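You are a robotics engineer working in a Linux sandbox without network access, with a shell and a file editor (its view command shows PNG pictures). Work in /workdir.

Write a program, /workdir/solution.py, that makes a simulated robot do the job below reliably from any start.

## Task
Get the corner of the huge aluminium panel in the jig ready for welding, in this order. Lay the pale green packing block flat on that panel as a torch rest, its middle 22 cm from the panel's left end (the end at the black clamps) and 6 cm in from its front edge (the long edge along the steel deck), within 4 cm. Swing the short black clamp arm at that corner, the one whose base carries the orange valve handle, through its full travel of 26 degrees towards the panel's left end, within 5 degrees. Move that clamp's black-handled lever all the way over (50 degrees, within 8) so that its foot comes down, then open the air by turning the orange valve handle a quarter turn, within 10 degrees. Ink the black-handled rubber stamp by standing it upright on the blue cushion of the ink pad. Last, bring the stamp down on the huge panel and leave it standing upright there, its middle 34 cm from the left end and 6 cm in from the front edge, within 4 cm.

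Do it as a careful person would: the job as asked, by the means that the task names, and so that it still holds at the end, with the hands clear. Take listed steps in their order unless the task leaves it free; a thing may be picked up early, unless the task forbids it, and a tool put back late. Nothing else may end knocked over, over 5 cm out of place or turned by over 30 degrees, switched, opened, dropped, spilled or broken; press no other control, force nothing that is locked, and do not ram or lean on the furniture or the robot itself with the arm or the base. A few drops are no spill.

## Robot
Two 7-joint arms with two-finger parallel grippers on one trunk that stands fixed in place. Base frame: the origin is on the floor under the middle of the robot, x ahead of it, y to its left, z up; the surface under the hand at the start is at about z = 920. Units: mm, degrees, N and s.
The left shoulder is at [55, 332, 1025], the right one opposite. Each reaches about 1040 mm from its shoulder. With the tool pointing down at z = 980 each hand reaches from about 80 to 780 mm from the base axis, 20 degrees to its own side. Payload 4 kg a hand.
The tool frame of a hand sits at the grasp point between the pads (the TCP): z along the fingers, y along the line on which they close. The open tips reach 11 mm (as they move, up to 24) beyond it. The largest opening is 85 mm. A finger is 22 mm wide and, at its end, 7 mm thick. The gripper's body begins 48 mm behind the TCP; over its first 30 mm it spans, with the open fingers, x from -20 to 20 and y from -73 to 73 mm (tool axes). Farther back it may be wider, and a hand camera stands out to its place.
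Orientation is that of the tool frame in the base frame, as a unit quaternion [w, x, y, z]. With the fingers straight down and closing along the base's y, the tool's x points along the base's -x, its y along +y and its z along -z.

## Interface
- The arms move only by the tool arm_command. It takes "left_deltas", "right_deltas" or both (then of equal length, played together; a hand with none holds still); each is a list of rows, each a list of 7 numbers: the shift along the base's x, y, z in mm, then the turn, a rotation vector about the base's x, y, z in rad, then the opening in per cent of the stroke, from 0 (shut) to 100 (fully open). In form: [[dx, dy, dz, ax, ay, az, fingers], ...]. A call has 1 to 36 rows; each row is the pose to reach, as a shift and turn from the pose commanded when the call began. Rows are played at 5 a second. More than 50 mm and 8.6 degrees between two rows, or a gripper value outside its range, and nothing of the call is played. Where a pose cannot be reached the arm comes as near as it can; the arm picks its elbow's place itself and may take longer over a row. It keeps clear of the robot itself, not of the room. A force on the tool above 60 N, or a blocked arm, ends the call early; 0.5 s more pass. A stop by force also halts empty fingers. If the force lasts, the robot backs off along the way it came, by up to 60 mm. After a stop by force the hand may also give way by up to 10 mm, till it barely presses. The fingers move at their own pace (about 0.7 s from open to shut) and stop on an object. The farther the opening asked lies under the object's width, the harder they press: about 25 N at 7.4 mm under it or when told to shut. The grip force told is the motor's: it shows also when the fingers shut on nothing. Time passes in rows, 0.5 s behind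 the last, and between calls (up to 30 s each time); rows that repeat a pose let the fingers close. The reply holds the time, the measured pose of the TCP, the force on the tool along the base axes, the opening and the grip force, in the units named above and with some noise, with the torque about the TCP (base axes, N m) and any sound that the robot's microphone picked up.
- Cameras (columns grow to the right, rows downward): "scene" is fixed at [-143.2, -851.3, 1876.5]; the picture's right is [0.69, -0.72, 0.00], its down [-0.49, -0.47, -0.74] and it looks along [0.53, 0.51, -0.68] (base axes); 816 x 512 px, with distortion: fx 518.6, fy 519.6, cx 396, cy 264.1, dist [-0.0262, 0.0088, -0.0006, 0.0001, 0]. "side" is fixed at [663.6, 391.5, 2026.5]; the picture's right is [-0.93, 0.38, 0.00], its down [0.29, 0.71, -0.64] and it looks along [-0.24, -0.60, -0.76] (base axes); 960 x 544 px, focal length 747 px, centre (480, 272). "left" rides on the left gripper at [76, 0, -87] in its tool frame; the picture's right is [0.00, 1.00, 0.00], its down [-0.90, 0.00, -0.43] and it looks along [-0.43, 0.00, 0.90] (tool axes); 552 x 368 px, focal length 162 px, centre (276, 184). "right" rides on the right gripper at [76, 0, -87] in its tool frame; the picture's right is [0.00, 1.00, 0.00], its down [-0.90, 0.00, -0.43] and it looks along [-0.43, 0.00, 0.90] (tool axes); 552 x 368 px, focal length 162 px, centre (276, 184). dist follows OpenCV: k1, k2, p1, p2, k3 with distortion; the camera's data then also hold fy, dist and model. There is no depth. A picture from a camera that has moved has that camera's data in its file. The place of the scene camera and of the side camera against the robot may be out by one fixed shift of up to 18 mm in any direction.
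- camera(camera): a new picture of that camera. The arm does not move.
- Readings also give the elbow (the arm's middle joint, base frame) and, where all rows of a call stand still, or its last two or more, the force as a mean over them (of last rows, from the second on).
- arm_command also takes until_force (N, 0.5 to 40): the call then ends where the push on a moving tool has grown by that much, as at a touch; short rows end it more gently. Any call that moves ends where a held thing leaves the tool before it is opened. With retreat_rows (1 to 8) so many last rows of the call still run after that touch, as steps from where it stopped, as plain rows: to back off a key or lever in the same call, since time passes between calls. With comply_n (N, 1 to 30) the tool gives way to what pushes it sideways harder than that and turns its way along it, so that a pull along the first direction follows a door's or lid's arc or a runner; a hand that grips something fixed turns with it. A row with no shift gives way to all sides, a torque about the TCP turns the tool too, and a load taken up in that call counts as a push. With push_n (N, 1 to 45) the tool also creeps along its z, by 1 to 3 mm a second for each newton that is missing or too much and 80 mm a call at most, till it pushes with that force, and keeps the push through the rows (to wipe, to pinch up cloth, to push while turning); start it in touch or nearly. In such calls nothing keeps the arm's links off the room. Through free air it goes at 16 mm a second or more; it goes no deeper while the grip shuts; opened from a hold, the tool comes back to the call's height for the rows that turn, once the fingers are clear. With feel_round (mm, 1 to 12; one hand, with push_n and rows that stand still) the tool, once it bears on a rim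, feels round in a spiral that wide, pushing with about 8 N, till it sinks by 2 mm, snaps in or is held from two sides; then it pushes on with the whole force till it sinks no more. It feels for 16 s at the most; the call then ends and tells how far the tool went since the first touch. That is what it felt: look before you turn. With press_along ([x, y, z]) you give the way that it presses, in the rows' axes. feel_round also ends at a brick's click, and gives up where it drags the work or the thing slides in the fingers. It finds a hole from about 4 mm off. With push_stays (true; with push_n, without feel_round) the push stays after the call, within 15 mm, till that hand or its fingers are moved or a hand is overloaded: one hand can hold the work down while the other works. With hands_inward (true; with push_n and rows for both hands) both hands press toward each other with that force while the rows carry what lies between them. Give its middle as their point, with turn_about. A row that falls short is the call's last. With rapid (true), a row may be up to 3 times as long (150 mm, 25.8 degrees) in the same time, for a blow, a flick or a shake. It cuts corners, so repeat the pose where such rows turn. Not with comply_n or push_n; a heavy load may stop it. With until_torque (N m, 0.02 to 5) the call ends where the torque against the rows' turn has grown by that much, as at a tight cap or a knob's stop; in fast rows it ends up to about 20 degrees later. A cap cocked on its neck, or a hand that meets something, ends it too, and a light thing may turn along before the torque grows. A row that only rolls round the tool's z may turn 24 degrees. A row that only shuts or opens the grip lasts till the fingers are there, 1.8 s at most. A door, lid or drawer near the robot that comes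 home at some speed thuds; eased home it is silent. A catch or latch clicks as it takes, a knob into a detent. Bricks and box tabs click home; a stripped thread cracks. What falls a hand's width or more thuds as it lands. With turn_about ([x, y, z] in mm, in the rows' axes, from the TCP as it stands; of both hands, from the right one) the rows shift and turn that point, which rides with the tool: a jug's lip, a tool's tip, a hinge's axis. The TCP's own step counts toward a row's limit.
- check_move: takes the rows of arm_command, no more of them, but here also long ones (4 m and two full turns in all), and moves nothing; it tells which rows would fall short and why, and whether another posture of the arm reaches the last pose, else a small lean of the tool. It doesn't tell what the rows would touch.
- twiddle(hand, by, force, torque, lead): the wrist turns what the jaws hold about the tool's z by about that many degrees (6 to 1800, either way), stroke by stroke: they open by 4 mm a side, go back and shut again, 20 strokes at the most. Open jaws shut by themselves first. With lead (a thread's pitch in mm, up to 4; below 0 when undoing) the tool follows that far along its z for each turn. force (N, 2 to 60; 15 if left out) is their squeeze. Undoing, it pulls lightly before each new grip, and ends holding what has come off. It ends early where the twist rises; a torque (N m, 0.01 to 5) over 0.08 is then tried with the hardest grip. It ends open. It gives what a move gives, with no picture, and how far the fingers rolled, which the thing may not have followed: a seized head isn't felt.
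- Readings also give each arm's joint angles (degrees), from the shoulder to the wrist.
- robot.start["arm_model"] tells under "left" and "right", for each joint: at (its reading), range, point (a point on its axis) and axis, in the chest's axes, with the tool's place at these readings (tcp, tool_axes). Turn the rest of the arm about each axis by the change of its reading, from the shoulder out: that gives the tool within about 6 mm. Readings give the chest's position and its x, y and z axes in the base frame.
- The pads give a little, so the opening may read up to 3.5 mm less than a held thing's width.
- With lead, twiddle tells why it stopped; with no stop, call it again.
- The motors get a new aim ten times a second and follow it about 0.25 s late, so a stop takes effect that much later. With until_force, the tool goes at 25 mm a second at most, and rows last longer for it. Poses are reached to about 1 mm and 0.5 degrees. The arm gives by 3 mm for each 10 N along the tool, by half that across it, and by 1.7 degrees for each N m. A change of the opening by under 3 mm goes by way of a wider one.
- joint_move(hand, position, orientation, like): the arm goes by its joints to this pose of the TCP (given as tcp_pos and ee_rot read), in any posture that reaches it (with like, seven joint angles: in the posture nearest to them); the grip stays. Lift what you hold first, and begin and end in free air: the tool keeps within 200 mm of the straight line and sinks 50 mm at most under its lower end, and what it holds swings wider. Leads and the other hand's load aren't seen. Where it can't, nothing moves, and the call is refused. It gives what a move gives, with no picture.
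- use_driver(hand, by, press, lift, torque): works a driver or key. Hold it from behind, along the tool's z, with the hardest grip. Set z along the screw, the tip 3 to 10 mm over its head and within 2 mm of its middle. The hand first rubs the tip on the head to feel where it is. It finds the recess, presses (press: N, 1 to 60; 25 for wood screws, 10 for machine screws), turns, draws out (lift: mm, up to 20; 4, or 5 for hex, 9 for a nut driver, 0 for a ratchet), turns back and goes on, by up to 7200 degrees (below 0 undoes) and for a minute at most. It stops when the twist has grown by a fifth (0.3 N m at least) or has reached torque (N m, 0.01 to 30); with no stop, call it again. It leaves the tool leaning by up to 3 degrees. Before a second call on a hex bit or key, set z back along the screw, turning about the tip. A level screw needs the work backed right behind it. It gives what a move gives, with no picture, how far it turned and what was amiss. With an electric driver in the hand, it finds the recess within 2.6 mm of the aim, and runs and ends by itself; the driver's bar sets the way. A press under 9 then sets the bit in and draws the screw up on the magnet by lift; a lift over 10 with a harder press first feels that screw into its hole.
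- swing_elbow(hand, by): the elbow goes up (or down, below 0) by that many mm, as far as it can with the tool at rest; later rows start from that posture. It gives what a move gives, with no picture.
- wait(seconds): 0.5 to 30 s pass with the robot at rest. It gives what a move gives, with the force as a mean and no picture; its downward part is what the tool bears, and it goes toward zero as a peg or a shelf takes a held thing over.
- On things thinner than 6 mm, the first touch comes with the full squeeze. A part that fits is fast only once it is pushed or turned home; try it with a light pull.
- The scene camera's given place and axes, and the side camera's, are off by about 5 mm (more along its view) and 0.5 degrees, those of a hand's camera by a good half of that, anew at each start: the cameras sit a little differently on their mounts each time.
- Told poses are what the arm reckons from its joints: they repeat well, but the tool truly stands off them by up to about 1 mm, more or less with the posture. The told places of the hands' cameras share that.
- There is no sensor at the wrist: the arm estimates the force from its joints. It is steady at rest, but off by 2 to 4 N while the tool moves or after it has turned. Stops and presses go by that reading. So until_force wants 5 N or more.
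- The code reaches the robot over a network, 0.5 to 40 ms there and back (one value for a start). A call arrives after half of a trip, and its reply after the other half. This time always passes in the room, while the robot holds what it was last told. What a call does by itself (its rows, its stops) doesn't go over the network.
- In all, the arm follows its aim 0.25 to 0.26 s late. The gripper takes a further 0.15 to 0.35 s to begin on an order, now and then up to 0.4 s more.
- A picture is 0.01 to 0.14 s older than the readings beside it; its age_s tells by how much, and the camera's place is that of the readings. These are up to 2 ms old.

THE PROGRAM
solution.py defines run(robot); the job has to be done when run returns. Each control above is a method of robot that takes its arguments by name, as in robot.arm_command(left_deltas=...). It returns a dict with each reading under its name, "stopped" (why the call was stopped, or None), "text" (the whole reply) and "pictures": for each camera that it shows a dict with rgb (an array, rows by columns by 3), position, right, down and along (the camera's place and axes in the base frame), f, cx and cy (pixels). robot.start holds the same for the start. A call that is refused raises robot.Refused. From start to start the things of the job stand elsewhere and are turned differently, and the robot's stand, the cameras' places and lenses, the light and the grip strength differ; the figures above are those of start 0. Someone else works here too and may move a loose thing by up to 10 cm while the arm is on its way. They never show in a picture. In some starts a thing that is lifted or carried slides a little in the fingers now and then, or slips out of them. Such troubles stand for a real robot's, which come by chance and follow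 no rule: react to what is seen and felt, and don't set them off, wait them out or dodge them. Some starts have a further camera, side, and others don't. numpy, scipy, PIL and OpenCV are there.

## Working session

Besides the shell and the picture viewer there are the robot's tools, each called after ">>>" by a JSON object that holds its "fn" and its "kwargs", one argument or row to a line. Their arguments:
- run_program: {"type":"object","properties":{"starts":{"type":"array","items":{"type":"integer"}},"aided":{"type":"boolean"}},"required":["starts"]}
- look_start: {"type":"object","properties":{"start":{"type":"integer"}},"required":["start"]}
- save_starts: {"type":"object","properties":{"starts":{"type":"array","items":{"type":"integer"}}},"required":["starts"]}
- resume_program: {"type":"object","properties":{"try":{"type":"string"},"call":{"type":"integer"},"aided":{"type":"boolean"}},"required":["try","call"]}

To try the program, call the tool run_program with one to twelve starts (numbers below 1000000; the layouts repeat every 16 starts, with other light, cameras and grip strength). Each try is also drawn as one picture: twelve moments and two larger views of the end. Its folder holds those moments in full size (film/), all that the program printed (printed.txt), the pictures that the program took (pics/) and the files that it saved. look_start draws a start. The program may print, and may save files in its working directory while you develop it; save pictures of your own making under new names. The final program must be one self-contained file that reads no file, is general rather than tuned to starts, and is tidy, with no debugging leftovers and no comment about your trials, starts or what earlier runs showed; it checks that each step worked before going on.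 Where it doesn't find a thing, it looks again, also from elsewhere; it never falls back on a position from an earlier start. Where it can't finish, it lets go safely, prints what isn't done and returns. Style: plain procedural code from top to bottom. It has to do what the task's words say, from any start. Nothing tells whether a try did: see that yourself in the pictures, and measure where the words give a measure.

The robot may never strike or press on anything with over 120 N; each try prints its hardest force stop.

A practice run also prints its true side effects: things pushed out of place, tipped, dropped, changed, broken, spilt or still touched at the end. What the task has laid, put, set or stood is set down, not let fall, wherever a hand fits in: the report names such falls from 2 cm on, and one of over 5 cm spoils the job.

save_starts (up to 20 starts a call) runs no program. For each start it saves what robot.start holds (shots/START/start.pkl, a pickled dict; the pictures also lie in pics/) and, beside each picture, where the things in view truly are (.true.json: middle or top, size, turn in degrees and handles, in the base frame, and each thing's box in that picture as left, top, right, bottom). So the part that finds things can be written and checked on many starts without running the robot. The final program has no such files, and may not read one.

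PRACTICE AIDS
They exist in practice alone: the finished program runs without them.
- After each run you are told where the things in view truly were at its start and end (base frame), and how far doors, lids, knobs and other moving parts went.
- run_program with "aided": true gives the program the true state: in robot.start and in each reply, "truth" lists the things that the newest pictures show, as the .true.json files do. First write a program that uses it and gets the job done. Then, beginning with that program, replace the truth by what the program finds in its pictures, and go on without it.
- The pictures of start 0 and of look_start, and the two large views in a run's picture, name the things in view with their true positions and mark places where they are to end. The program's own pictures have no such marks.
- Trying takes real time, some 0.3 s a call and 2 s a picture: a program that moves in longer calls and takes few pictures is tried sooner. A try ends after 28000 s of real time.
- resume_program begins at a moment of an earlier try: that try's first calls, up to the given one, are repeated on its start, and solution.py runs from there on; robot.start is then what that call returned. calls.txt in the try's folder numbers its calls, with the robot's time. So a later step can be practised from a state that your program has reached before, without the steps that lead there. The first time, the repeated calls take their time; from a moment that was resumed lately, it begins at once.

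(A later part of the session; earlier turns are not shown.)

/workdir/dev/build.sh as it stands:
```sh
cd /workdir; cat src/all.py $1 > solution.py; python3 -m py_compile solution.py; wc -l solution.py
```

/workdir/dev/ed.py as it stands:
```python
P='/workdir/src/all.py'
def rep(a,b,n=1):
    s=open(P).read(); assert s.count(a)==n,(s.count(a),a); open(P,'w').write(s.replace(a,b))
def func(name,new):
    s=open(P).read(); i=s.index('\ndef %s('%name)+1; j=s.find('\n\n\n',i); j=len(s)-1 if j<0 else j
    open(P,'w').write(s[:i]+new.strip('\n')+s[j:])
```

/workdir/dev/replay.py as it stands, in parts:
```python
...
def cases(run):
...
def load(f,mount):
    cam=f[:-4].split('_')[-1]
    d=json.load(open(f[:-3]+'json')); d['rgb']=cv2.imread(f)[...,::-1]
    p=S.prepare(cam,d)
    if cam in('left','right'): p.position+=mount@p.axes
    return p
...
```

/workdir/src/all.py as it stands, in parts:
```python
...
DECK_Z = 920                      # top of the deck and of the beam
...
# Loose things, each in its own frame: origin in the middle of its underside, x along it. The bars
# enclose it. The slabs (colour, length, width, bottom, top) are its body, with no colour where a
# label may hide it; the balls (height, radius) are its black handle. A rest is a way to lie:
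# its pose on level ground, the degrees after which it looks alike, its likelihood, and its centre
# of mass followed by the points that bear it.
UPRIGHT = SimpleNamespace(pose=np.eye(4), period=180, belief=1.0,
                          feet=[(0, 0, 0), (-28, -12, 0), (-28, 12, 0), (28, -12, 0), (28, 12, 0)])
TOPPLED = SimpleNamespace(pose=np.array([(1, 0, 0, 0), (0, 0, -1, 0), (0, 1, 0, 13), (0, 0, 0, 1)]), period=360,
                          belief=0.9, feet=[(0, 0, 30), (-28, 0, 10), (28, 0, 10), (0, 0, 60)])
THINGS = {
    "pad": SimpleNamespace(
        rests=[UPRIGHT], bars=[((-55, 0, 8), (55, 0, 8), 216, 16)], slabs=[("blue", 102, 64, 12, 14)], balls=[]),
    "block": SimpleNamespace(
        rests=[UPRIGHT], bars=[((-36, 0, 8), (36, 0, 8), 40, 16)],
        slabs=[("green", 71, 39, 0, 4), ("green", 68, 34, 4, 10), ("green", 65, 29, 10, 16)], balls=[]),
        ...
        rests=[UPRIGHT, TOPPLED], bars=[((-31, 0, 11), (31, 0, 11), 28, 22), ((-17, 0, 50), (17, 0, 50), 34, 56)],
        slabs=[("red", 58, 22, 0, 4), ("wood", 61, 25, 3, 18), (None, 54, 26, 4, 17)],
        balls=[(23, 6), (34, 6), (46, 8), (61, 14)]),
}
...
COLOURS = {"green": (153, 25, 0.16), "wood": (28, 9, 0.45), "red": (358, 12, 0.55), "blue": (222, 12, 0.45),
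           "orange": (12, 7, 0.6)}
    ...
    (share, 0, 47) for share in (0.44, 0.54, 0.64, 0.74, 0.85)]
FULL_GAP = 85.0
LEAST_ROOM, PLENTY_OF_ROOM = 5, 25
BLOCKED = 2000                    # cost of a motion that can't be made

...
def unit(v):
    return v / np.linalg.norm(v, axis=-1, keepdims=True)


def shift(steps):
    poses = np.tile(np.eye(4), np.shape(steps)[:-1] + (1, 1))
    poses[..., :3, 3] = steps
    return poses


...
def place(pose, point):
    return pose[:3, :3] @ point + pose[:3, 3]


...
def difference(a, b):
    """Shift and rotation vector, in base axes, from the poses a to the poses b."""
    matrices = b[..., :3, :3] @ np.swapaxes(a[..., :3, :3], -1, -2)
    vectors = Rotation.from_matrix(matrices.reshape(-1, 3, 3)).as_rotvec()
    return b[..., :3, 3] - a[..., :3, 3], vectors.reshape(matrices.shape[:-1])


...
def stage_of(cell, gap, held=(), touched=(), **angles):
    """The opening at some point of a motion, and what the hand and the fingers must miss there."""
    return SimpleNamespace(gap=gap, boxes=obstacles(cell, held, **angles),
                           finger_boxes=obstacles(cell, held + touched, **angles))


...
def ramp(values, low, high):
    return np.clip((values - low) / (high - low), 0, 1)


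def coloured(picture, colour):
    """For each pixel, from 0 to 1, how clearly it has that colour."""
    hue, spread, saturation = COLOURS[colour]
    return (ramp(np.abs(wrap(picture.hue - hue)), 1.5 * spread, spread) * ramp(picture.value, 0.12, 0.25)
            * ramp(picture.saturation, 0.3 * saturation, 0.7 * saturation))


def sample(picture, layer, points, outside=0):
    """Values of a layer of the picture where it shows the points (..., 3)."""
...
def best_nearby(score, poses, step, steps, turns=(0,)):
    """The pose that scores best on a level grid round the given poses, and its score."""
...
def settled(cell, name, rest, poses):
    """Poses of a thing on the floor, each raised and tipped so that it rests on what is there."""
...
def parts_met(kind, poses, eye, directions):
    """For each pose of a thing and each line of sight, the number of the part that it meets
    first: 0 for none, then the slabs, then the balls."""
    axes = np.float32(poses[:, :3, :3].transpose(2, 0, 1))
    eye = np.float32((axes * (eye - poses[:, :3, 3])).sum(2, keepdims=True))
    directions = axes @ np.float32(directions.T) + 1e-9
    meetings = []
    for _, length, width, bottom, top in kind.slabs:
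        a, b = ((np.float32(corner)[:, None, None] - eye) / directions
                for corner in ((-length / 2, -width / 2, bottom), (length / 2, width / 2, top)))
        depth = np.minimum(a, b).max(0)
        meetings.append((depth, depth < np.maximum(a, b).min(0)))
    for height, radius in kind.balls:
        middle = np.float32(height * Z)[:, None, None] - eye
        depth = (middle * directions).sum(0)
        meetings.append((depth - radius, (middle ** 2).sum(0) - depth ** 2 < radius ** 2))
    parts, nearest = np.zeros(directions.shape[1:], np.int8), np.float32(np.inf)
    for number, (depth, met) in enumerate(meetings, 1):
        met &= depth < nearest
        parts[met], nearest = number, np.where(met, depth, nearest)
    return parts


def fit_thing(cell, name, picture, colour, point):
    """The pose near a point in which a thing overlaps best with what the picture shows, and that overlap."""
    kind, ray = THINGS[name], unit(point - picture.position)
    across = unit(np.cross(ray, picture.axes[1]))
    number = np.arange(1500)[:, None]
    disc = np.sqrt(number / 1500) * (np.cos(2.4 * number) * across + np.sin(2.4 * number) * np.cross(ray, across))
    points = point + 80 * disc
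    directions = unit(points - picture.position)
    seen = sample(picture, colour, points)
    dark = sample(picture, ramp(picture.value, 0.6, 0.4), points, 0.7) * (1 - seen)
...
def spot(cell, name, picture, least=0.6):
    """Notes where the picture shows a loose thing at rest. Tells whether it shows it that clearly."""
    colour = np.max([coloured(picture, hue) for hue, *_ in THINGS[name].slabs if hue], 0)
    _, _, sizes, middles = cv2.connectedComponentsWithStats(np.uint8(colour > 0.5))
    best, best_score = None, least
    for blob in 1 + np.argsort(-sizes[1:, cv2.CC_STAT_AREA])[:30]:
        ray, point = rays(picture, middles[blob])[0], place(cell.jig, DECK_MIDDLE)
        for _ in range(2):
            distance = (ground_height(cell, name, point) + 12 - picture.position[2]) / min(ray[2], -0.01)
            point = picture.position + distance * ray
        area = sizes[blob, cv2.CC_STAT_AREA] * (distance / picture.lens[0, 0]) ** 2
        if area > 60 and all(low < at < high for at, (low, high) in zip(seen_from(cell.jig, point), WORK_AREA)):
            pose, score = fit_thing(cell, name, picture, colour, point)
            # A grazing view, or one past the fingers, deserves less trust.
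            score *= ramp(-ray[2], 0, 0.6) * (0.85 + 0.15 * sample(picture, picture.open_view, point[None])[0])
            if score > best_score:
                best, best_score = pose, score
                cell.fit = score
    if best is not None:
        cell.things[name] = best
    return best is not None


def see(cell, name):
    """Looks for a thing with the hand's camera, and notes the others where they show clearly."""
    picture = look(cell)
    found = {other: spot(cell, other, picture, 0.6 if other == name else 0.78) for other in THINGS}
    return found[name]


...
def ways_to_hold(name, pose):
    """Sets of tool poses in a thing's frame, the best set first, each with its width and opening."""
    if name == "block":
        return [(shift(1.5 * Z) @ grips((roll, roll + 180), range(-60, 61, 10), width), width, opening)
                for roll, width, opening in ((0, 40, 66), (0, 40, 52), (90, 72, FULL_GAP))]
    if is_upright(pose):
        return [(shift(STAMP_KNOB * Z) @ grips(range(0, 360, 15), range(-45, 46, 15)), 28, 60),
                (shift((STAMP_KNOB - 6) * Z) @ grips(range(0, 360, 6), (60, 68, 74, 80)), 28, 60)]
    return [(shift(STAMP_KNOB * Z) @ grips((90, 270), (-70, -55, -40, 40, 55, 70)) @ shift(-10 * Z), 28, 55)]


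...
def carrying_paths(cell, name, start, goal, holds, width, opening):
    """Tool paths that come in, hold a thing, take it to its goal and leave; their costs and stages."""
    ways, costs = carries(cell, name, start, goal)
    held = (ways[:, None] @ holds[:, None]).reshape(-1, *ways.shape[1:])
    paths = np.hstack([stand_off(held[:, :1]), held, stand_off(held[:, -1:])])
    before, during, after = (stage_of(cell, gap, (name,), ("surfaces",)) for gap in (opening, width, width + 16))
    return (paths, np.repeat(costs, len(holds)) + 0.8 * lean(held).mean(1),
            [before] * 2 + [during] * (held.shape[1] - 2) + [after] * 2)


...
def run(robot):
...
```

View /tmp/v.png

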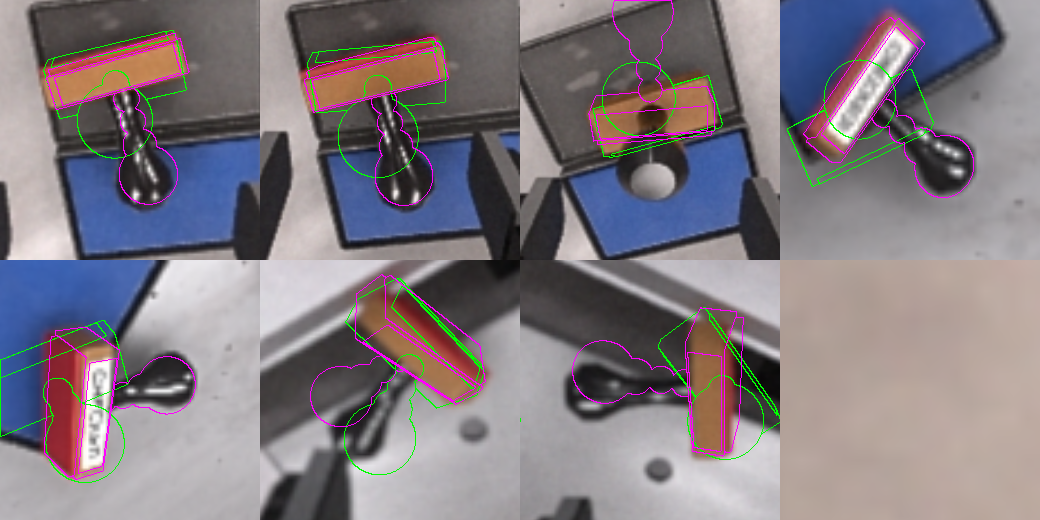

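```bash
cd /workdir && PYTHONPATH=dev python3 - <<'E'
from ed import *
rep('''# enclose it. The slabs (colour, length, width, bottom, top) are its body, with no colour where a
# label may hide it; the balls (height, radius) are its black handle. A rest is a way to lie:
# its pose on level ground, the degrees after which it looks alike, its likelihood, and its centre
# of mass followed by the points that bear it.
''','''# enclose it. It looks like its slabs (colour, length, width, bottom, top) and balls (colour, height,
# radius); a halo stands for the lighter ground round a black knob. A rest is a way to lie: its pose
# on level ground, the degrees after which it looks alike, its likelihood, and its centre of mass
# followed by the points that bear it.
''')
rep('''(None, 54, 26, 4, 17)],
        balls=[(23, 6), (34, 6), (46, 8), (61, 14)]),''','''("label", 54, 26, 4, 17)],
        balls=[("black", 23, 6), ("black", 34, 6), ("black", 46, 8), ("black", 61, 14), ("halo", 61, 20)]),''')
rep('''    for height, radius in kind.balls:
''','''    for colour, height, radius in kind.balls:
''')
rep("meetings.append((depth - radius, (middle","meetings.append((depth + 1000 * (colour == \"halo\"), (middle")
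rep("colour = np.max([coloured(picture, hue) for hue, *_ in THINGS[name].slabs if hue], 0)",
    "layers = {colour: coloured(picture, colour) for colour, *_ in THINGS[name].slabs if colour in COLOURS}")
rep("np.uint8(colour > 0.5)","np.uint8(sum(layers.values()) > 0.5)")
rep("fit_thing(cell, name, picture, colour, point)\n","fit_thing(cell, name, picture, layers, point)\n")
func('fit_thing','''def fit_thing(cell, name, picture, layers, point):
    """The pose near a point in which a thing overlaps best with its colours in the picture, and that overlap."""
    kind, ray, numbers = THINGS[name], unit(point - picture.position), np.arange(1500)
    across = unit(np.cross(ray, picture.axes[1]))
    disc = np.sqrt(numbers / 1500) * [np.cos(2.4 * numbers), np.sin(2.4 * numbers)]
    points = point + 85 * disc.T @ [across, np.cross(ray, across)]
    shown = {colour: sample(picture, layer, points) for colour, layer in layers.items()}
    seen = np.minimum(sum(shown.values()), 1)
    matt = cv2.morphologyEx(picture.value, cv2.MORPH_OPEN, np.ones((3, 3)))
    dark = sample(picture, ramp(matt, 0.6, 0.4), points, 0.7) * (1 - seen)
    # Black or wood may be a finger or the stamp in front of the thing, and hardly counts against a pose.
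    absent = (1 - seen) * (1 - 0.8 * np.maximum(dark, sample(picture, coloured(picture, "wood"), points)))
    # What a line of sight adds to the overlap and to the whole, by the colour of the part that it meets.
    shares = {colour: (values, absent) for colour, values in shown.items()}
    shares.update(label=(seen, 0 * seen), black=(KB * seen + dark / 2, (1 - seen) / 2),
                  halo=((1 - seen - dark) * KH, (1 - seen) * KH))
    common, whole = np.stack([np.zeros((2, 1500))] + [shares[part[0]] for part in kind.slabs + kind.balls], 1)

    def overlap(poses):
        resting = settled(cell, name, rest, poses)
        met = parts_met(kind, resting, picture.position, unit(points - picture.position)), numbers
        belief = rest.belief - KT * np.linalg.norm(difference(poses, resting)[1], axis=1)
        return belief * common[met].sum(1) / (1 + seen.sum() + whole[met].sum(1))

    fits = []
    for rest in kind.rests:
        pose, _ = best_nearby(overlap, shift([*point[:2], 0]) @ rest.pose, 7, 4, range(0, rest.period, 15))
        pose, _ = best_nearby(overlap, pose, 2.5, 3, range(-12, 13, 4))
        pose, score = best_nearby(overlap, pose, 0.8, 2, range(-3, 4))
        fits.append((settled(cell, name, rest, pose[None])[0], score))
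    fit_thing.debug, fit_thing.fits = [round(float(f[1]), 2) for f in fits], fits
    return max(fits, key=lambda fit: fit[1])
''')
rep("FULL_GAP = 85.0\n","FULL_GAP = 85.0\nimport os; KB, KH, KT, TOPPLED.belief = eval(os.environ.get('K', '0.5,0.4,0.15,0.97'))\n")
E
time STEP=2 N=2 python3 dev/replay.py src/all.py '021_*' '012_start13' '011_start12' '017_*' '020_start10[189]'; python3 dev/overlay.py 021_start98:125 021_start98:130 021_start98:77 021_start99:81 021_start99:64 013_start3:87 013_start3:98 021_start99:94
```

```text
block level 50 unseen 0 err>8: 0 fit pct [0.7  0.89] err med 1.3
stamp level 51 unseen 2 err>8: 0 fit pct [0.79 0.88] err med 0.8
stamp tilted 34 unseen 3 err>8: 12 fit pct [0.7  0.74] err med 5.6
021_start101/pics/031_right.png stamp tilt 0.0 None
021_start98/pics/125_right.png stamp tilt 75.0 err 24 tilt 0 fit 0.74 [0.74, 0.73]
021_start98/pics/134_right.png stamp tilt 75.0 err 24 tilt 0 fit 0.73 [0.73, 0.71]
021_start99/pics/029_right.png stamp tilt 0.0 None
021_start99/pics/065_scene.png stamp tilt 107.0 err 31 tilt 90 fit 0.73 [0.52, 0.73]
021_start99/pics/078_scene.png stamp tilt 107.0 err 19 tilt 98 fit 0.70 [0.46, 0.7]
017_start1/pics/168_left.png stamp tilt 89.0 None
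017_start1/pics/176_left.png stamp tilt 89.0 None
{('runs/021_start98/p', 'stamp', 75.0): 10, ('runs/017_start1/pi', 'stamp', 89.0): 3}
021_start98:125 0.74 err [20. -7. 12.] tilt 0 75.0
021_start98:125 0.73 err [-2.  1. -5.] tilt 74 75.0
021_start98:130 0.73 err [ 17. -12.  12.] tilt 0 75.0
021_start98:130 0.76 err [-1.  2. -5.] tilt 74 75.0
021_start98:77 0.78 err [-3.  1.  0.] tilt 0 0
021_start98:77 0.68 err [ 18. -17. -24.] tilt 90 0
021_start99:81 0.34 err [-5.  9. 21.] tilt 14 107.0
021_start99:81 0.70 err [-0.  2. -6.] tilt 98 107.0
021_start99:64 0.32 err [31. 26. 29.] tilt 0 107.0
021_start99:64 0.69 err [-1.  1. -2.] tilt 106 107.0
013_start3:87 0.66 err [  4. -12.  25.] tilt 30 87.0
013_start3:87 0.78 err [0. 1. 0.] tilt 90 87.0
013_start3:98 0.59 err [ 12. -30.  24.] tilt 0 87.0
013_start3:98 0.78 err [-0. -0. -0.] tilt 90 87.0
021_start99:94 0.26 err [-2.  1. 21.] tilt 14 107.0
021_start99:94 0.68 err [ 0.  2. -2.] tilt 106 107.0
real	1m11.146s
user	2m3.071s
sys	0m13.294s
```

```bash
cd /workdir && PYTHONPATH=dev python3 - <<'E'
from ed import *
rep('''    absent = (1 - seen) * (1 - 0.8 * np.maximum(dark, sample(picture, coloured(picture, "wood"), points)))
''','''    if name == "stamp":
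        hidden = dark * sample(picture, ~picture.open_view, points, 1)
    else:
        hidden = np.maximum(dark, sample(picture, coloured(picture, "wood"), points))
''')
rep("(values, absent) for","(values, (1 - seen) * (1 - 0.8 * hidden)) for")
E
time STEP=2 N=2 python3 dev/replay.py src/all.py '021_*' '012_start13' '011_start12' '017_*' '019_*' '020_*'
```

```text
block level 104 unseen 0 err>8: 0 fit pct [0.74 0.91] err med 1.2
stamp level 140 unseen 3 err>8: 1 fit pct [0.75 0.88] err med 1.1
stamp tilted 34 unseen 3 err>8: 2 fit pct [0.7  0.73] err med 4.9
021_start101/pics/031_right.png stamp tilt 0.0 None
021_start99/pics/029_right.png stamp tilt 0.0 None
021_start99/pics/065_scene.png stamp tilt 107.0 err 31 tilt 90 fit 0.72 [0.51, 0.72]
021_start99/pics/078_scene.png stamp tilt 107.0 err 31 tilt 90 fit 0.72 [0.46, 0.72]
017_start1/pics/168_left.png stamp tilt 89.0 None
017_start1/pics/176_left.png stamp tilt 89.0 None
020_start106/pics/118_scene.png stamp tilt 0.0 err 12 tilt 0 fit 0.69 [0.69, 0.58]
020_start111/pics/113_right.png stamp tilt 0.0 None
{('runs/017_start1/pi', 'stamp', 89.0): 3}
real	2m33.771s
user	4m27.720s
sys	0m29.889s
```

```bash
cd /workdir && cat > dev/aside.py <<'E'
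import sys; args=sys.argv[1:]; sys.argv=['x','src/all.py']; sys.path.insert(0,'dev')
from replay import *
def job(run):
    cs=cases(run); st=[c for c in cs if c[1]=='stamp'][0]; out=[]
    for f,name,jig,mount,pad,t in cs[:cs.index(st) if 0 else [i for i,c in enumerate(cs) if c is st][0]][:7]:
        cell=SimpleNamespace(jig=jig,things={} if pad is None else {'pad':pad})
        if S.spot(cell,'stamp',load(f,mount),0.4):
            P=cell.things['stamp']; e=np.linalg.norm(S.place(P,37*S.Z)-st[5][:3]); out.append('%.2f'%cell.fit+('(%.0f%s)'%(e,'' if P[2,2]>.9 else 'L') if e>7 else ''))
        else: out.append('-')
    return run[5:]+' '+' '.join(out)
print('\n'.join(Pool(2).map(job,[r for g in args for r in sorted(glob.glob('runs/'+g))])))
E
python3 dev/aside.py '019_*' '020_*'; python3 dev/overlay.py 021_start101:31 021_start99:29 020_start111:113 017_start1:168
```

```text
019_start1 0.85 0.81 - - - - 0.66
019_start11 0.90 0.54 0.48 - - -
019_start4 0.86 0.48 0.43 0.49(8) 0.44 - -
019_start6 0.87 0.88 0.86 0.88 0.86 0.71 0.56
020_start101 0.88 0.89 0.81 0.68 0.55 -
020_start103 0.83 - - - - -
020_start104 0.87 - - - - -
020_start105 0.86 0.45 - - - -
020_start106 0.90 0.55 - - - -
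020_start108 0.88 0.49 0.41 - - -
020_start109 0.82 0.56 0.45 - - -
020_start110 0.90 0.52 0.45(9) - - 0.68(7) 0.53(8)
020_start111 0.86 0.50 0.40 - - -
020_start96 0.90 0.48 0.40 - - -
020_start98 0.86 - - - - -
020_start99 0.86 0.51 0.40 - - -
017_start1:168 0.42 err [-21.  -5.  23.] tilt 0 89.0
017_start1:168 0.65 err [ 1.  0. -1.] tilt 90 89.0
```

```bash
cd /workdir && PYTHONPATH=dev python3 - <<'E'
from ed import *
rep("import os; KB, KH, KT, TOPPLED.belief = eval(os.environ.get('K', '0.5,0.4,0.15,0.97'))\n","")
rep("belief=0.9,","belief=0.97,")
rep('''black=(KB * seen + dark / 2, (1 - seen) / 2),
                  halo=((1 - seen - dark) * KH, (1 - seen) * KH))''','''black=(0.5 * (seen + dark), 0.5 * (1 - seen)),
                  halo=(0.4 * (1 - seen - dark), 0.4 * (1 - seen)))''')
rep("- KT *","- 0.15 *")
rep("0.6 if other == name else 0.78","0.6 if other == name else 0.76")
rep('''    before, during, after = (stage_of(cell, gap, (name,), ("surfaces",)) for gap in (opening, width, width + 16))
''','''    supports = ("surfaces", "pad") if start[2, 3] > DECK_Z + 2 else ("surfaces",)
    before, during, after = (stage_of(cell, gap, (name,), supports) for gap in (opening, width, width + 16))
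''')
rep("@ shift(-10 * Z), 28, 55)]","@ shift(-10 * Z), 28, 48)]")
s=open('dev/drop.py').read()
s=s[:s.index('TESTS={')]+'''TESTS={226:[('stamp',('pad',0,0),0,25),('stamp',('pad',58,0),0,0),('stamp',('pad',0,38),0,0)],
       305:[('stamp',(100,-420),90,-42),('stamp',(270,-420),0,42),('stamp',(290,-400),90,42)],
       210:[('stamp',('pad',0,-75),0,-25),('stamp',('pad',0,75),0,42),('stamp',('pad',0,75),0,-42)],
       187:[('block',('pad',50,0),0,0),('block',(215,-400),0,0),('stamp',(215,-430),0,0)]}
'''
open('dev/drop.py','w').write(s)
E
sh dev/build.sh "dev/spy.py dev/drop.py"
```

```text
1244 solution.py
```

>>> {"fn": "run_program", "kwargs": {
  "starts": [99,101,98,103],
  "aided": true
}}

```text
start 99: the program ran to its end; ended at 228 s after 138 calls; force stops 0; side effects: stamp tipped; stamp was dropped, not set down; rubber stamp was let fall 6 cm into its place; picture: runs/022_start99/film.png
truly, at the start (base frame, mm): packing block middle [226.0, -631.0, 928.0], turned 73.0 degrees; large aluminium panel middle [1600.0, -1700.0, 895.0], turned -90.0 degrees; front short clamp arm middle [414.0, -240.0, 1123.0], turned to -26.0 degrees (shut 0.0, open -26.0); front short clamp lever middle [528.0, -343.0, 1215.0], turned to 0.0 degrees (shut 0.0, open 50.0); orange air valve lever middle [265.0, -153.0, 1111.0], turned to 0.0 degrees (shut 0.0, open 90.0); rubber stamp middle [373.0, -579.0, 957.0], turned -168.0 degrees; ink pad top [296.0, -812.0, 934.0], turned -61.0 degrees; front long clamp arm middle [348.0, 249.0, 1099.0], turned to 0.0 degrees (shut 0.0, open -55.0); ink pad middle [328.0, -794.0, 928.0], turned -61.0 degrees; front long clamp lever middle [384.0, 588.0, 1233.0], turned to 0.0 degrees (shut 0.0, open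 70.0); front long clamp foot middle [348.0, 683.0, 1005.0], slid to 0.0 (shut 0.0, open 44.0); aluminium test panel middle [190.0, -1060.0, 931.0], turned -87.0 degrees
truly, at the end (base frame, mm): packing block middle [628.0, -423.0, 951.0], turned 91.0 degrees; large aluminium panel middle [1600.0, -1700.0, 895.0], turned -90.0 degrees; front short clamp arm middle [414.0, -240.0, 1123.0], turned to -26.0 degrees (shut 0.0, open -26.0); front short clamp lever middle [528.0, -343.0, 1215.0], turned to 0.0 degrees (shut 0.0, open 50.0); orange air valve lever middle [265.0, -153.0, 1111.0], turned to 0.0 degrees (shut 0.0, open 90.0); rubber stamp middle [206.0, -819.0, 934.0], turned 127.0 degrees; ink pad top [296.0, -812.0, 934.0], turned -61.0 degrees; front long clamp arm middle [348.0, 249.0, 1099.0], turned to 0.0 degrees (shut 0.0, open -55.0); ink pad middle [328.0, -794.0, 928.0], turned -61.0 degrees; aluminium test panel middle [190.0, -1060.0, 931.0], turned -87.0 degrees; wire brush middle [-41.0, -985.0, 940.0], turned -90.0 degrees; front long clamp lever middle [384.0, 588.0, 1233.0], turned to 0.0 degrees (shut 0.0, open 70.0); aluminium test panel middle [400.0, -1040.0, 931.0], turned -94.0 degrees; front long clamp foot middle [348.0, 683.0, 1005.0], slid to 0.0 (shut 0.0, open 44.0); aluminium offcut middle [115.0, -1250.0, 923.0], turned -110.0 degrees; aluminium offcut middle [165.0, -1260.0, 923.0], turned -85.0 degrees
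truly, parts that move: front short clamp arm turns from 0 (shut) to -26 (open) degrees: -26 at the start, -26 to -26 on the way, -26 at the end; front short clamp lever turns from 0 (shut) to 50 (open) degrees: 0 at the start, 0 to 0 on the way, 0 at the end; orange air valve lever turns from 0 (shut) to 90 (open) degrees: 0 at the start, 0 to 0 on the way, 0 at the end; front long clamp arm turns from 0 (shut) to -55 (open) degrees: 0 at the start, 0 to 0 on the way, 0 at the end; front long clamp lever turns from 0 (shut) to 70 (open) degrees: 0 at the start, 0 to 0 on the way, 0 at the end; front long clamp foot slides from 0 (shut) to 44 (open) mm: 0 at the start, 0 to 0 on the way, 0 at the end; front short clamp foot slides from 0 (shut) to 44 (open) mm: 0 at the start, 0 to 0 on the way, 0 at the end
Done: find the jig
Done: lay the packing block on the panel
dropped stamp [ -46. -611.] 118.25000000000253 -> [-132. -627.  934.] 128.0 89 [919.0, 948.0] call 51
  recovered False
Not done: swing the short clamp arm; move the clamp's lever over; open the air valve; ink the stamp; stand the stamp on the panel; confirm that block and stamp are in place

start 101: the program ran to its end; ended at 188 s after 98 calls; force stops 0; side effects: stamp tipped; stamp was dropped, not set down; rubber stamp was let fall 7 cm into its place; picture: runs/022_start101/film.png
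truly, at the start (base frame, mm): packing block middle [305.0, -575.0, 928.0], turned -77.0 degrees; large aluminium panel middle [1650.0, -1700.0, 895.0], turned -90.0 degrees; front short clamp arm middle [464.0, -240.0, 1123.0], turned to -26.0 degrees (shut 0.0, open -26.0); front short clamp lever middle [578.0, -343.0, 1215.0], turned to 0.0 degrees (shut 0.0, open 50.0); orange air valve lever middle [315.0, -153.0, 1111.0], turned to 0.0 degrees (shut 0.0, open 90.0); rubber stamp middle [399.0, -566.0, 957.0], turned -159.0 degrees; ink pad top [251.0, -735.0, 934.0], turned -171.0 degrees; front long clamp arm middle [398.0, 249.0, 1099.0], turned to 0.0 degrees (shut 0.0, open -55.0); ink pad middle [256.0, -771.0, 928.0], turned -171.0 degrees; front long clamp lever middle [434.0, 588.0, 1233.0], turned to 0.0 degrees (shut 0.0, open 70.0); front long clamp foot middle [398.0, 683.0, 1005.0], slid to 0.0 (shut 0.0, open 44.0); wire brush middle [9.0, -984.0, 940.0], turned -90.0 degrees
truly, at the end (base frame, mm): packing block middle [672.0, -422.0, 951.0], turned -92.0 degrees; large aluminium panel middle [1650.0, -1700.0, 895.0], turned -90.0 degrees; front short clamp arm middle [464.0, -240.0, 1123.0], turned to -26.0 degrees (shut 0.0, open -26.0); front short clamp lever middle [578.0, -343.0, 1215.0], turned to 0.0 degrees (shut 0.0, open 50.0); orange air valve lever middle [315.0, -153.0, 1111.0], turned to 0.0 degrees (shut 0.0, open 90.0); rubber stamp middle [576.0, -636.0, 931.0], turned -108.0 degrees; ink pad top [251.0, -735.0, 934.0], turned -171.0 degrees; front long clamp arm middle [398.0, 249.0, 1099.0], turned to 0.0 degrees (shut 0.0, open -55.0); ink pad middle [256.0, -771.0, 928.0], turned -171.0 degrees; front long clamp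 lever middle [434.0, 588.0, 1233.0], turned to 0.0 degrees (shut 0.0, open 70.0); front long clamp foot middle [398.0, 683.0, 1005.0], slid to 0.0 (shut 0.0, open 44.0)
truly, parts that move: front short clamp arm turns from 0 (shut) to -26 (open) degrees: -26 at the start, -26 to -26 on the way, -26 at the end; front short clamp lever turns from 0 (shut) to 50 (open) degrees: 0 at the start, 0 to 0 on the way, 0 at the end; orange air valve lever turns from 0 (shut) to 90 (open) degrees: 0 at the start, 0 to 0 on the way, 0 at the end; front long clamp arm turns from 0 (shut) to -55 (open) degrees: 0 at the start, 0 to 0 on the way, 0 at the end; front long clamp lever turns from 0 (shut) to 70 (open) degrees: 0 at the start, 0 to 0 on the way, 0 at the end; front long clamp foot slides from 0 (shut) to 44 (open) mm: 0 at the start, 0 to 0 on the way, 0 at the end; front short clamp foot slides from 0 (shut) to 44 (open) mm: 0 at the start, 0 to 0 on the way, 0 at the end
Done: find the jig
Done: lay the packing block on the panel
dropped stamp (100, -420) 90 -> [ 189. -434.  931.] -108.0 96 [913.0, 949.0] call 45
  recovered False
Not done: swing the short clamp arm; move the clamp's lever over; open the air valve; ink the stamp; stand the stamp on the panel; confirm that block and stamp are in place

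start 98: the program ran to its end; ended at 293 s after 165 calls; force stops 0; side effects: none; picture: runs/022_start98/film.png
truly, at the start (base frame, mm): packing block middle [210.0, -573.0, 928.0], turned -146.0 degrees; large aluminium panel middle [1600.0, -1700.0, 895.0], turned -90.0 degrees; front short clamp arm middle [414.0, -240.0, 1123.0], turned to -26.0 degrees (shut 0.0, open -26.0); front short clamp lever middle [528.0, -343.0, 1215.0], turned to 0.0 degrees (shut 0.0, open 50.0); orange air valve lever middle [265.0, -153.0, 1111.0], turned to 0.0 degrees (shut 0.0, open 90.0); rubber stamp middle [396.0, -596.0, 957.0], turned -29.0 degrees; ink pad top [344.0, -712.0, 934.0], turned -127.0 degrees; front long clamp arm middle [348.0, 249.0, 1099.0], turned to 0.0 degrees (shut 0.0, open -55.0); ink pad middle [373.0, -734.0, 928.0], turned -127.0 degrees; front long clamp lever middle [384.0, 588.0, 1233.0], turned to 0.0 degrees (shut 0.0, open 70.0); front long clamp foot middle [348.0, 683.0, 1005.0], slid to 0.0 (shut 0.0, open 44.0); wire brush middle [-41.0, -968.0, 940.0], turned -90.0 degrees; aluminium test panel middle [190.0, -1060.0, 931.0], turned -87.0 degrees
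truly, at the end (base frame, mm): packing block middle [625.0, -420.0, 951.0], turned 89.0 degrees; large aluminium panel middle [1600.0, -1700.0, 895.0], turned -90.0 degrees; front short clamp arm middle [414.0, -240.0, 1123.0], turned to -26.0 degrees (shut 0.0, open -26.0); front short clamp lever middle [528.0, -343.0, 1215.0], turned to 0.0 degrees (shut 0.0, open 50.0); orange air valve lever middle [265.0, -153.0, 1111.0], turned to 0.0 degrees (shut 0.0, open 90.0); rubber stamp middle [624.0, -540.0, 980.0], turned 60.0 degrees; ink pad top [344.0, -712.0, 934.0], turned -127.0 degrees; front long clamp arm middle [348.0, 249.0, 1099.0], turned to 0.0 degrees (shut 0.0, open -55.0); front short clamp foot middle [587.0, -335.0, 1007.0], slid to 0.0 (shut 0.0, open 44.0); front long clamp lever middle [384.0, 588.0, 1233.0], turned to 0.0 degrees (shut 0.0, open 70.0); ink pad middle [373.0, -734.0, 928.0], turned -127.0 degrees; front long clamp foot middle [348.0, 683.0, 1005.0], slid to 0.0 (shut 0.0, open 44.0)
truly, parts that move: front short clamp arm turns from 0 (shut) to -26 (open) degrees: -26 at the start, -26 to -26 on the way, -26 at the end; front short clamp lever turns from 0 (shut) to 50 (open) degrees: 0 at the start, 0 to 0 on the way, 0 at the end; orange air valve lever turns from 0 (shut) to 90 (open) degrees: 0 at the start, 0 to 0 on the way, 0 at the end; front long clamp arm turns from 0 (shut) to -55 (open) degrees: 0 at the start, 0 to 0 on the way, 0 at the end; front long clamp lever turns from 0 (shut) to 70 (open) degrees: 0 at the start, 0 to 0 on the way, 0 at the end; front long clamp foot slides from 0 (shut) to 44 (open) mm: 0 at the start, 0 to 0 on the way, 0 at the end; front short clamp foot slides from 0 (shut) to 44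 (open) mm: 0 at the start, 0 to 0 on the way, 0 at the end
Done: find the jig
Done: lay the packing block on the panel
dropped stamp [  65. -556.] 53.300000000002534 -> [  74. -575.  961.] -127.0 0 [924.0, 999.0] call 50
  recovered True
dropped stamp [ -56. -466.] 51.30000000000255 -> [ -92. -400.  934.] -170.0 89 [919.0, 948.0] call 91
  recovered True
dropped stamp [ -51. -467.] 51.30000000000253 -> [ -36. -451.  957.] 44.0 0 [920.0, 995.0] call 140
  recovered True
Not done: swing the short clamp arm; move the clamp's lever over; open the air valve; ink the stamp; stand the stamp on the panel; confirm that block and stamp are in place

start 103: the program ran to its end; ended at 318 s after 214 calls; force stops 0; side effects: shim block doesn't lie flat; packing block was let fall 3 cm into its place; picture: runs/022_start103/film.png
truly, at the start (base frame, mm): packing block middle [187.0, -662.0, 928.0], turned -111.0 degrees; large aluminium panel middle [1600.0, -1650.0, 895.0], turned -90.0 degrees; front short clamp arm middle [414.0, -190.0, 1123.0], turned to -26.0 degrees (shut 0.0, open -26.0); front short clamp lever middle [528.0, -293.0, 1215.0], turned to 0.0 degrees (shut 0.0, open 50.0); orange air valve lever middle [265.0, -103.0, 1111.0], turned to 0.0 degrees (shut 0.0, open 90.0); rubber stamp middle [380.0, -472.0, 957.0], turned -90.0 degrees; ink pad top [329.0, -711.0, 934.0], turned 12.0 degrees; front long clamp arm middle [348.0, 299.0, 1099.0], turned to 0.0 degrees (shut 0.0, open -55.0); ink pad middle [321.0, -676.0, 928.0], turned 12.0 degrees; front long clamp lever middle [384.0, 638.0, 1233.0], turned to 0.0 degrees (shut 0.0, open 70.0); wire brush middle [-41.0, -857.0, 940.0], turned -90.0 degrees; aluminium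 test panel middle [190.0, -1010.0, 931.0], turned -87.0 degrees; front long clamp foot middle [348.0, 733.0, 1005.0], slid to 0.0 (shut 0.0, open 44.0)
truly, at the end (base frame, mm): packing block middle [554.0, -546.0, 941.0], turned 180.0 degrees; large aluminium panel middle [1600.0, -1650.0, 895.0], turned -90.0 degrees; front short clamp arm middle [414.0, -190.0, 1123.0], turned to -26.0 degrees (shut 0.0, open -26.0); front short clamp lever middle [528.0, -293.0, 1215.0], turned to 0.0 degrees (shut 0.0, open 50.0); orange air valve lever middle [265.0, -103.0, 1111.0], turned to 0.0 degrees (shut 0.0, open 90.0); rubber stamp middle [380.0, -472.0, 957.0], turned -90.0 degrees; ink pad top [329.0, -710.0, 934.0], turned 13.0 degrees; front long clamp arm middle [348.0, 299.0, 1099.0], turned to 0.0 degrees (shut 0.0, open -55.0); front short clamp foot middle [587.0, -285.0, 1007.0], slid to 0.0 (shut 0.0, open 44.0); ink pad middle [321.0, -674.0, 928.0], turned 13.0 degrees; front long clamp lever middle [384.0, 638.0, 1233.0], turned to 0.0 degrees (shut 0.0, open 70.0); front long clamp foot middle [348.0, 733.0, 1005.0], slid to 0.0 (shut 0.0, open 44.0)
truly, parts that move: front short clamp arm turns from 0 (shut) to -26 (open) degrees: -26 at the start, -26 to -26 on the way, -26 at the end; front short clamp lever turns from 0 (shut) to 50 (open) degrees: 0 at the start, 0 to 0 on the way, 0 at the end; orange air valve lever turns from 0 (shut) to 90 (open) degrees: 0 at the start, 0 to 0 on the way, 0 at the end; front long clamp arm turns from 0 (shut) to -55 (open) degrees: 0 at the start, 0 to 0 on the way, 0 at the end; front long clamp lever turns from 0 (shut) to 70 (open) degrees: 0 at the start, 0 to 0 on the way, 0 at the end; front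 long clamp foot slides from 0 (shut) to 44 (open) mm: 0 at the start, 0 to 0 on the way, 0 at the end; front short clamp foot slides from 0 (shut) to 44 (open) mm: 0 at the start, 0 to 0 on the way, 0 at the end
Done: find the jig
Done: lay the packing block on the panel
dropped block [  39. -552.] 11.900000000002564 -> [  41. -552.  944.] -169.0 0 [936.0, 952.0] call 55
  recovered True
dropped block (215, -400) 0 -> [ 214. -399.  942.] 180.0 37 [914.0, 970.0] call 105
  recovered False
Not done: swing the short clamp arm; move the clamp's lever over; open the air valve; ink the stamp; stand the stamp on the panel; confirm that block and stamp are in place
```

```bash
cd /workdir && for r in 99 101 103; do echo "=== $r"; n=$(grep -n DROPPED runs/022_start$r/log.txt | tail -1 | cut -d: -f1); tail -n +$n runs/022_start$r/log.txt | grep -v "camera\|aside" | sed 's/ q \[[^]]*\] / /' | cut -c1-125 | head -20; done
```

```text
=== 99
DROPPED
spot stamp  [ 237. -803.  933.] -52 LYING fit 0.78 err 37 dyaw -0 ([209.0, -828.0, 934.0], 128.0, 89)
rests_at stamp -> False
plan (864, 15) lean 20 4.0 50.0 63.0 80.0 nan
   # 53 arm_c  11 t 100.7 p [240.5, -834.3, 1060.8] F [-2.3, -0.1, 2.3] gap 50.4 cpu 3.3
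   # 54 arm_c  11 t 103.4 p [173.6, -852.8, 1015.0] F [-4.0, -1.4, 4.8] gap 50.4 
   # 55 arm_c  5 t 105.4 p [173.5, -853.0, 1015.2] F [-4.2, -1.9, 4.3] gap 48.3 
spot stamp  [ 240. -806.  933.] -55 LYING fit 0.64 err 38 dyaw -3 ([209.0, -828.0, 934.0], 128.0, 89)
   # 57 arm_c  3 10 t 108.1 p [181.1, -851.3, 988.8] F [1.6, -1.8, -0.5] gap 48.3 
spot stamp  [ 237. -806.  933.] -53 LYING fit 0.65 err 35 dyaw -1 ([209.0, -828.0, 934.0], 128.0, 89)
   # 59 arm_c  3 10 t 110.4 p [183.9, -850.0, 968.2] F [-1.2, 2.0, 1.0] gap 48.3 
spot stamp NOT SEEN ([209.0, -828.0, 934.0], 128.0, 89)
close_in stamp -> False
   # 61 arm_c  6 t 113.0 p [176.3, -855.7, 1015.6] F [0.6, 3.2, -1.3] gap 48.3 
spot stamp  [ 239. -806.  933.] -53 LYING fit 0.65 err 37 dyaw -1 ([209.0, -828.0, 934.0], 128.0, 89)
rests_at stamp -> False
plan (864, 15) lean 20 2.0 52.0 64.0 73.0 nan
   # 63 arm_c  2 t 116.5 p [174.8, -855.1, 1014.9] F [0.3, 2.7, 0.3] gap 48.3 cpu 2.6
spot stamp  [ 238. -805.  933.] -53 LYING fit 0.63 err 37 dyaw -1 ([209.0, -828.0, 934.0], 128.0, 89)
   # 65 arm_c  3 10 t 119.0 p [178.1, -849.8, 988.5] F [-1.0, -1.5, 2.3] gap 48.3 
=== 101
DROPPED
spot stamp  [ 542. -624.  933.] 74 LYING fit 0.71 err 36 dyaw 2 ([576.0, -636.0, 931.0], -108.0, 96)
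rests_at stamp -> False
plan (864, 15) NONE 0.0 7.0 7.0 13.0 nan
plan (168, 1) lean 0 1.0 0.0 0.0 11.0 nan
   # 47 arm_c  8 t 97.7 p [364.5, -628.4, 1142.1] F [1.2, 0.0, -0.4] gap 50.0 cpu 1.9
   # 48 arm_c  8 t 99.8 p [281.0, -620.4, 1199.2] F [1.3, -1.3, -0.4] gap 50.0 
hover -> True
spot stamp NOT SEEN ([576.0, -636.0, 931.0], -108.0, 96)
spot stamp  [ 548. -631.  933.] 69 LYING fit 0.70 err 28 dyaw -3 ([576.0, -636.0, 931.0], -108.0, 96)
plan (168, 1) lean 15 1.0 0.0 6.0 12.0 nan
   # 51 arm_c  7 t 103.5 p [402.0, -630.6, 1182.6] F [-0.5, 0.1, 0.0] gap 50.0 cpu 1.5
hover -> True
spot stamp  [ 541. -624.  933.] 70 LYING fit 0.64 err 37 dyaw -2 ([576.0, -636.0, 931.0], -108.0, 96)
rests_at stamp -> False
plan (864, 15) NONE 1.0 0.0 6.0 12.0 nan
plan (168, 1) lean 0 0.0 0.0 0.0 7.0 nan
   # 53 arm_c  7 t 107.4 p [280.5, -620.1, 1198.5] F [0.6, -1.1, -0.4] gap 50.0 cpu 1.8
hover -> True
spot stamp NOT SEEN ([576.0, -636.0, 931.0], -108.0, 96)
=== 103
DROPPED
spot block  [ 559. -549.  932.] 1 up fit 0.83 err 5 dyaw 1 ([554.0, -549.0, 942.0], 180.0, 37)
rests_at block -> False
plan (1872, 15) lean 6 2.0 25.0 25.0 43.0 nan
   # 107 arm_c  10 t 163.4 p [479.0, -560.2, 1035.3] F [-0.2, 3.3, 0.7] gap 50.4 cpu 1.5
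   # 108 arm_c  9 t 165.7 p [499.2, -562.5, 1053.9] F [-1.0, 3.6, 1.8] gap 50.4 
   # 109 arm_c  10 t 168.2 p [519.6, -561.1, 1042.5] F [-2.0, 2.1, 2.0] gap 50.4 
   # 110 arm_c  10 t 170.7 p [555.5, -549.7, 1026.3] F [-2.8, 1.6, 1.9] gap 50.4 
   # 111 arm_c  5 t 172.6 p [555.4, -549.6, 1026.3] F [-2.5, 1.4, 1.9] gap 66.3 
spot block  [ 552. -550.  931.] 3 up fit 0.79 err 2 dyaw 3 ([554.0, -549.0, 942.0], 180.0, 37)
   # 113 arm_c  3 10 t 175.9 p [545.8, -550.8, 999.0] F [1.4, 0.0, -0.5] gap 66.3 cpu 1.5
spot block  [ 551. -549.  932.] -2 up fit 0.79 err 3 dyaw -2 ([554.0, -549.0, 942.0], 180.0, 37)
   # 115 arm_c  3 10 t 178.3 p [545.7, -551.1, 976.7] F [-1.9, 1.1, 0.7] gap 66.3 cpu 1.1
spot block  [ 551. -551.  932.] 2 up fit 0.76 err 3 dyaw 2 ([554.0, -549.0, 942.0], 180.0, 37)
   # 117 arm_c  3 10 t 180.9 p [542.8, -550.4, 956.4] F [1.3, -1.7, 0.3] gap 66.3 cpu 1.2
spot block  [ 548. -558.  920.] 91 up fit 0.80 err 11 dyaw -89 ([554.0, -549.0, 942.0], 180.0, 37)
close_in block -> False
   # 119 arm_c  7 t 184.0 p [549.4, -550.8, 1027.2] F [0.7, 0.2, 0.8] gap 66.3 cpu 1.1
spot block  [ 552. -549.  932.] -1 up fit 0.79 err 2 dyaw -1 ([554.0, -549.0, 942.0], 180.0, 37)
rests_at block -> False
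```

```bash
cd /workdir && cat > dev/call.py <<'E'
"""python3 dev/call.py RUN:call ... -> /tmp/v.png, prints the picture numbers"""
import sys,re,glob,cv2,numpy as np
ims=[]
for a in sys.argv[1:]:
    run,n=a.split(':'); pics=sorted(f for f in glob.glob(f'runs/{run}/pics/*.png') if '/000_' not in f)
    calls=[int(m.group(1)) for l in open(f'runs/{run}/calls.txt') if (m:=re.match(r'(\d+) .* camera',l))]
    f=pics[calls.index(int(n))]; print(a,f); ims.append(cv2.resize(cv2.imread(f),(552,368)))
c=3 if len(ims)>4 or len(ims)==3 else 2
while len(ims)%c: ims.append(ims[0]*0)
cv2.imwrite('/tmp/v.png',np.vstack([np.hstack(ims[i:i+c]) for i in range(0,len(ims),c)]))
E
python3 dev/call.py 022_start99:56 022_start99:60 022_start101:46 022_start101:49 022_start103:112 022_start103:118
```

```text
022_start99:56 runs/022_start99/pics/070_right.png
022_start99:60 runs/022_start99/pics/075_right.png
022_start101:46 runs/022_start101/pics/059_right.png
022_start101:49 runs/022_start101/pics/063_right.png
022_start103:112 runs/022_start103/pics/134_right.png
022_start103:118 runs/022_start103/pics/141_right.png
```

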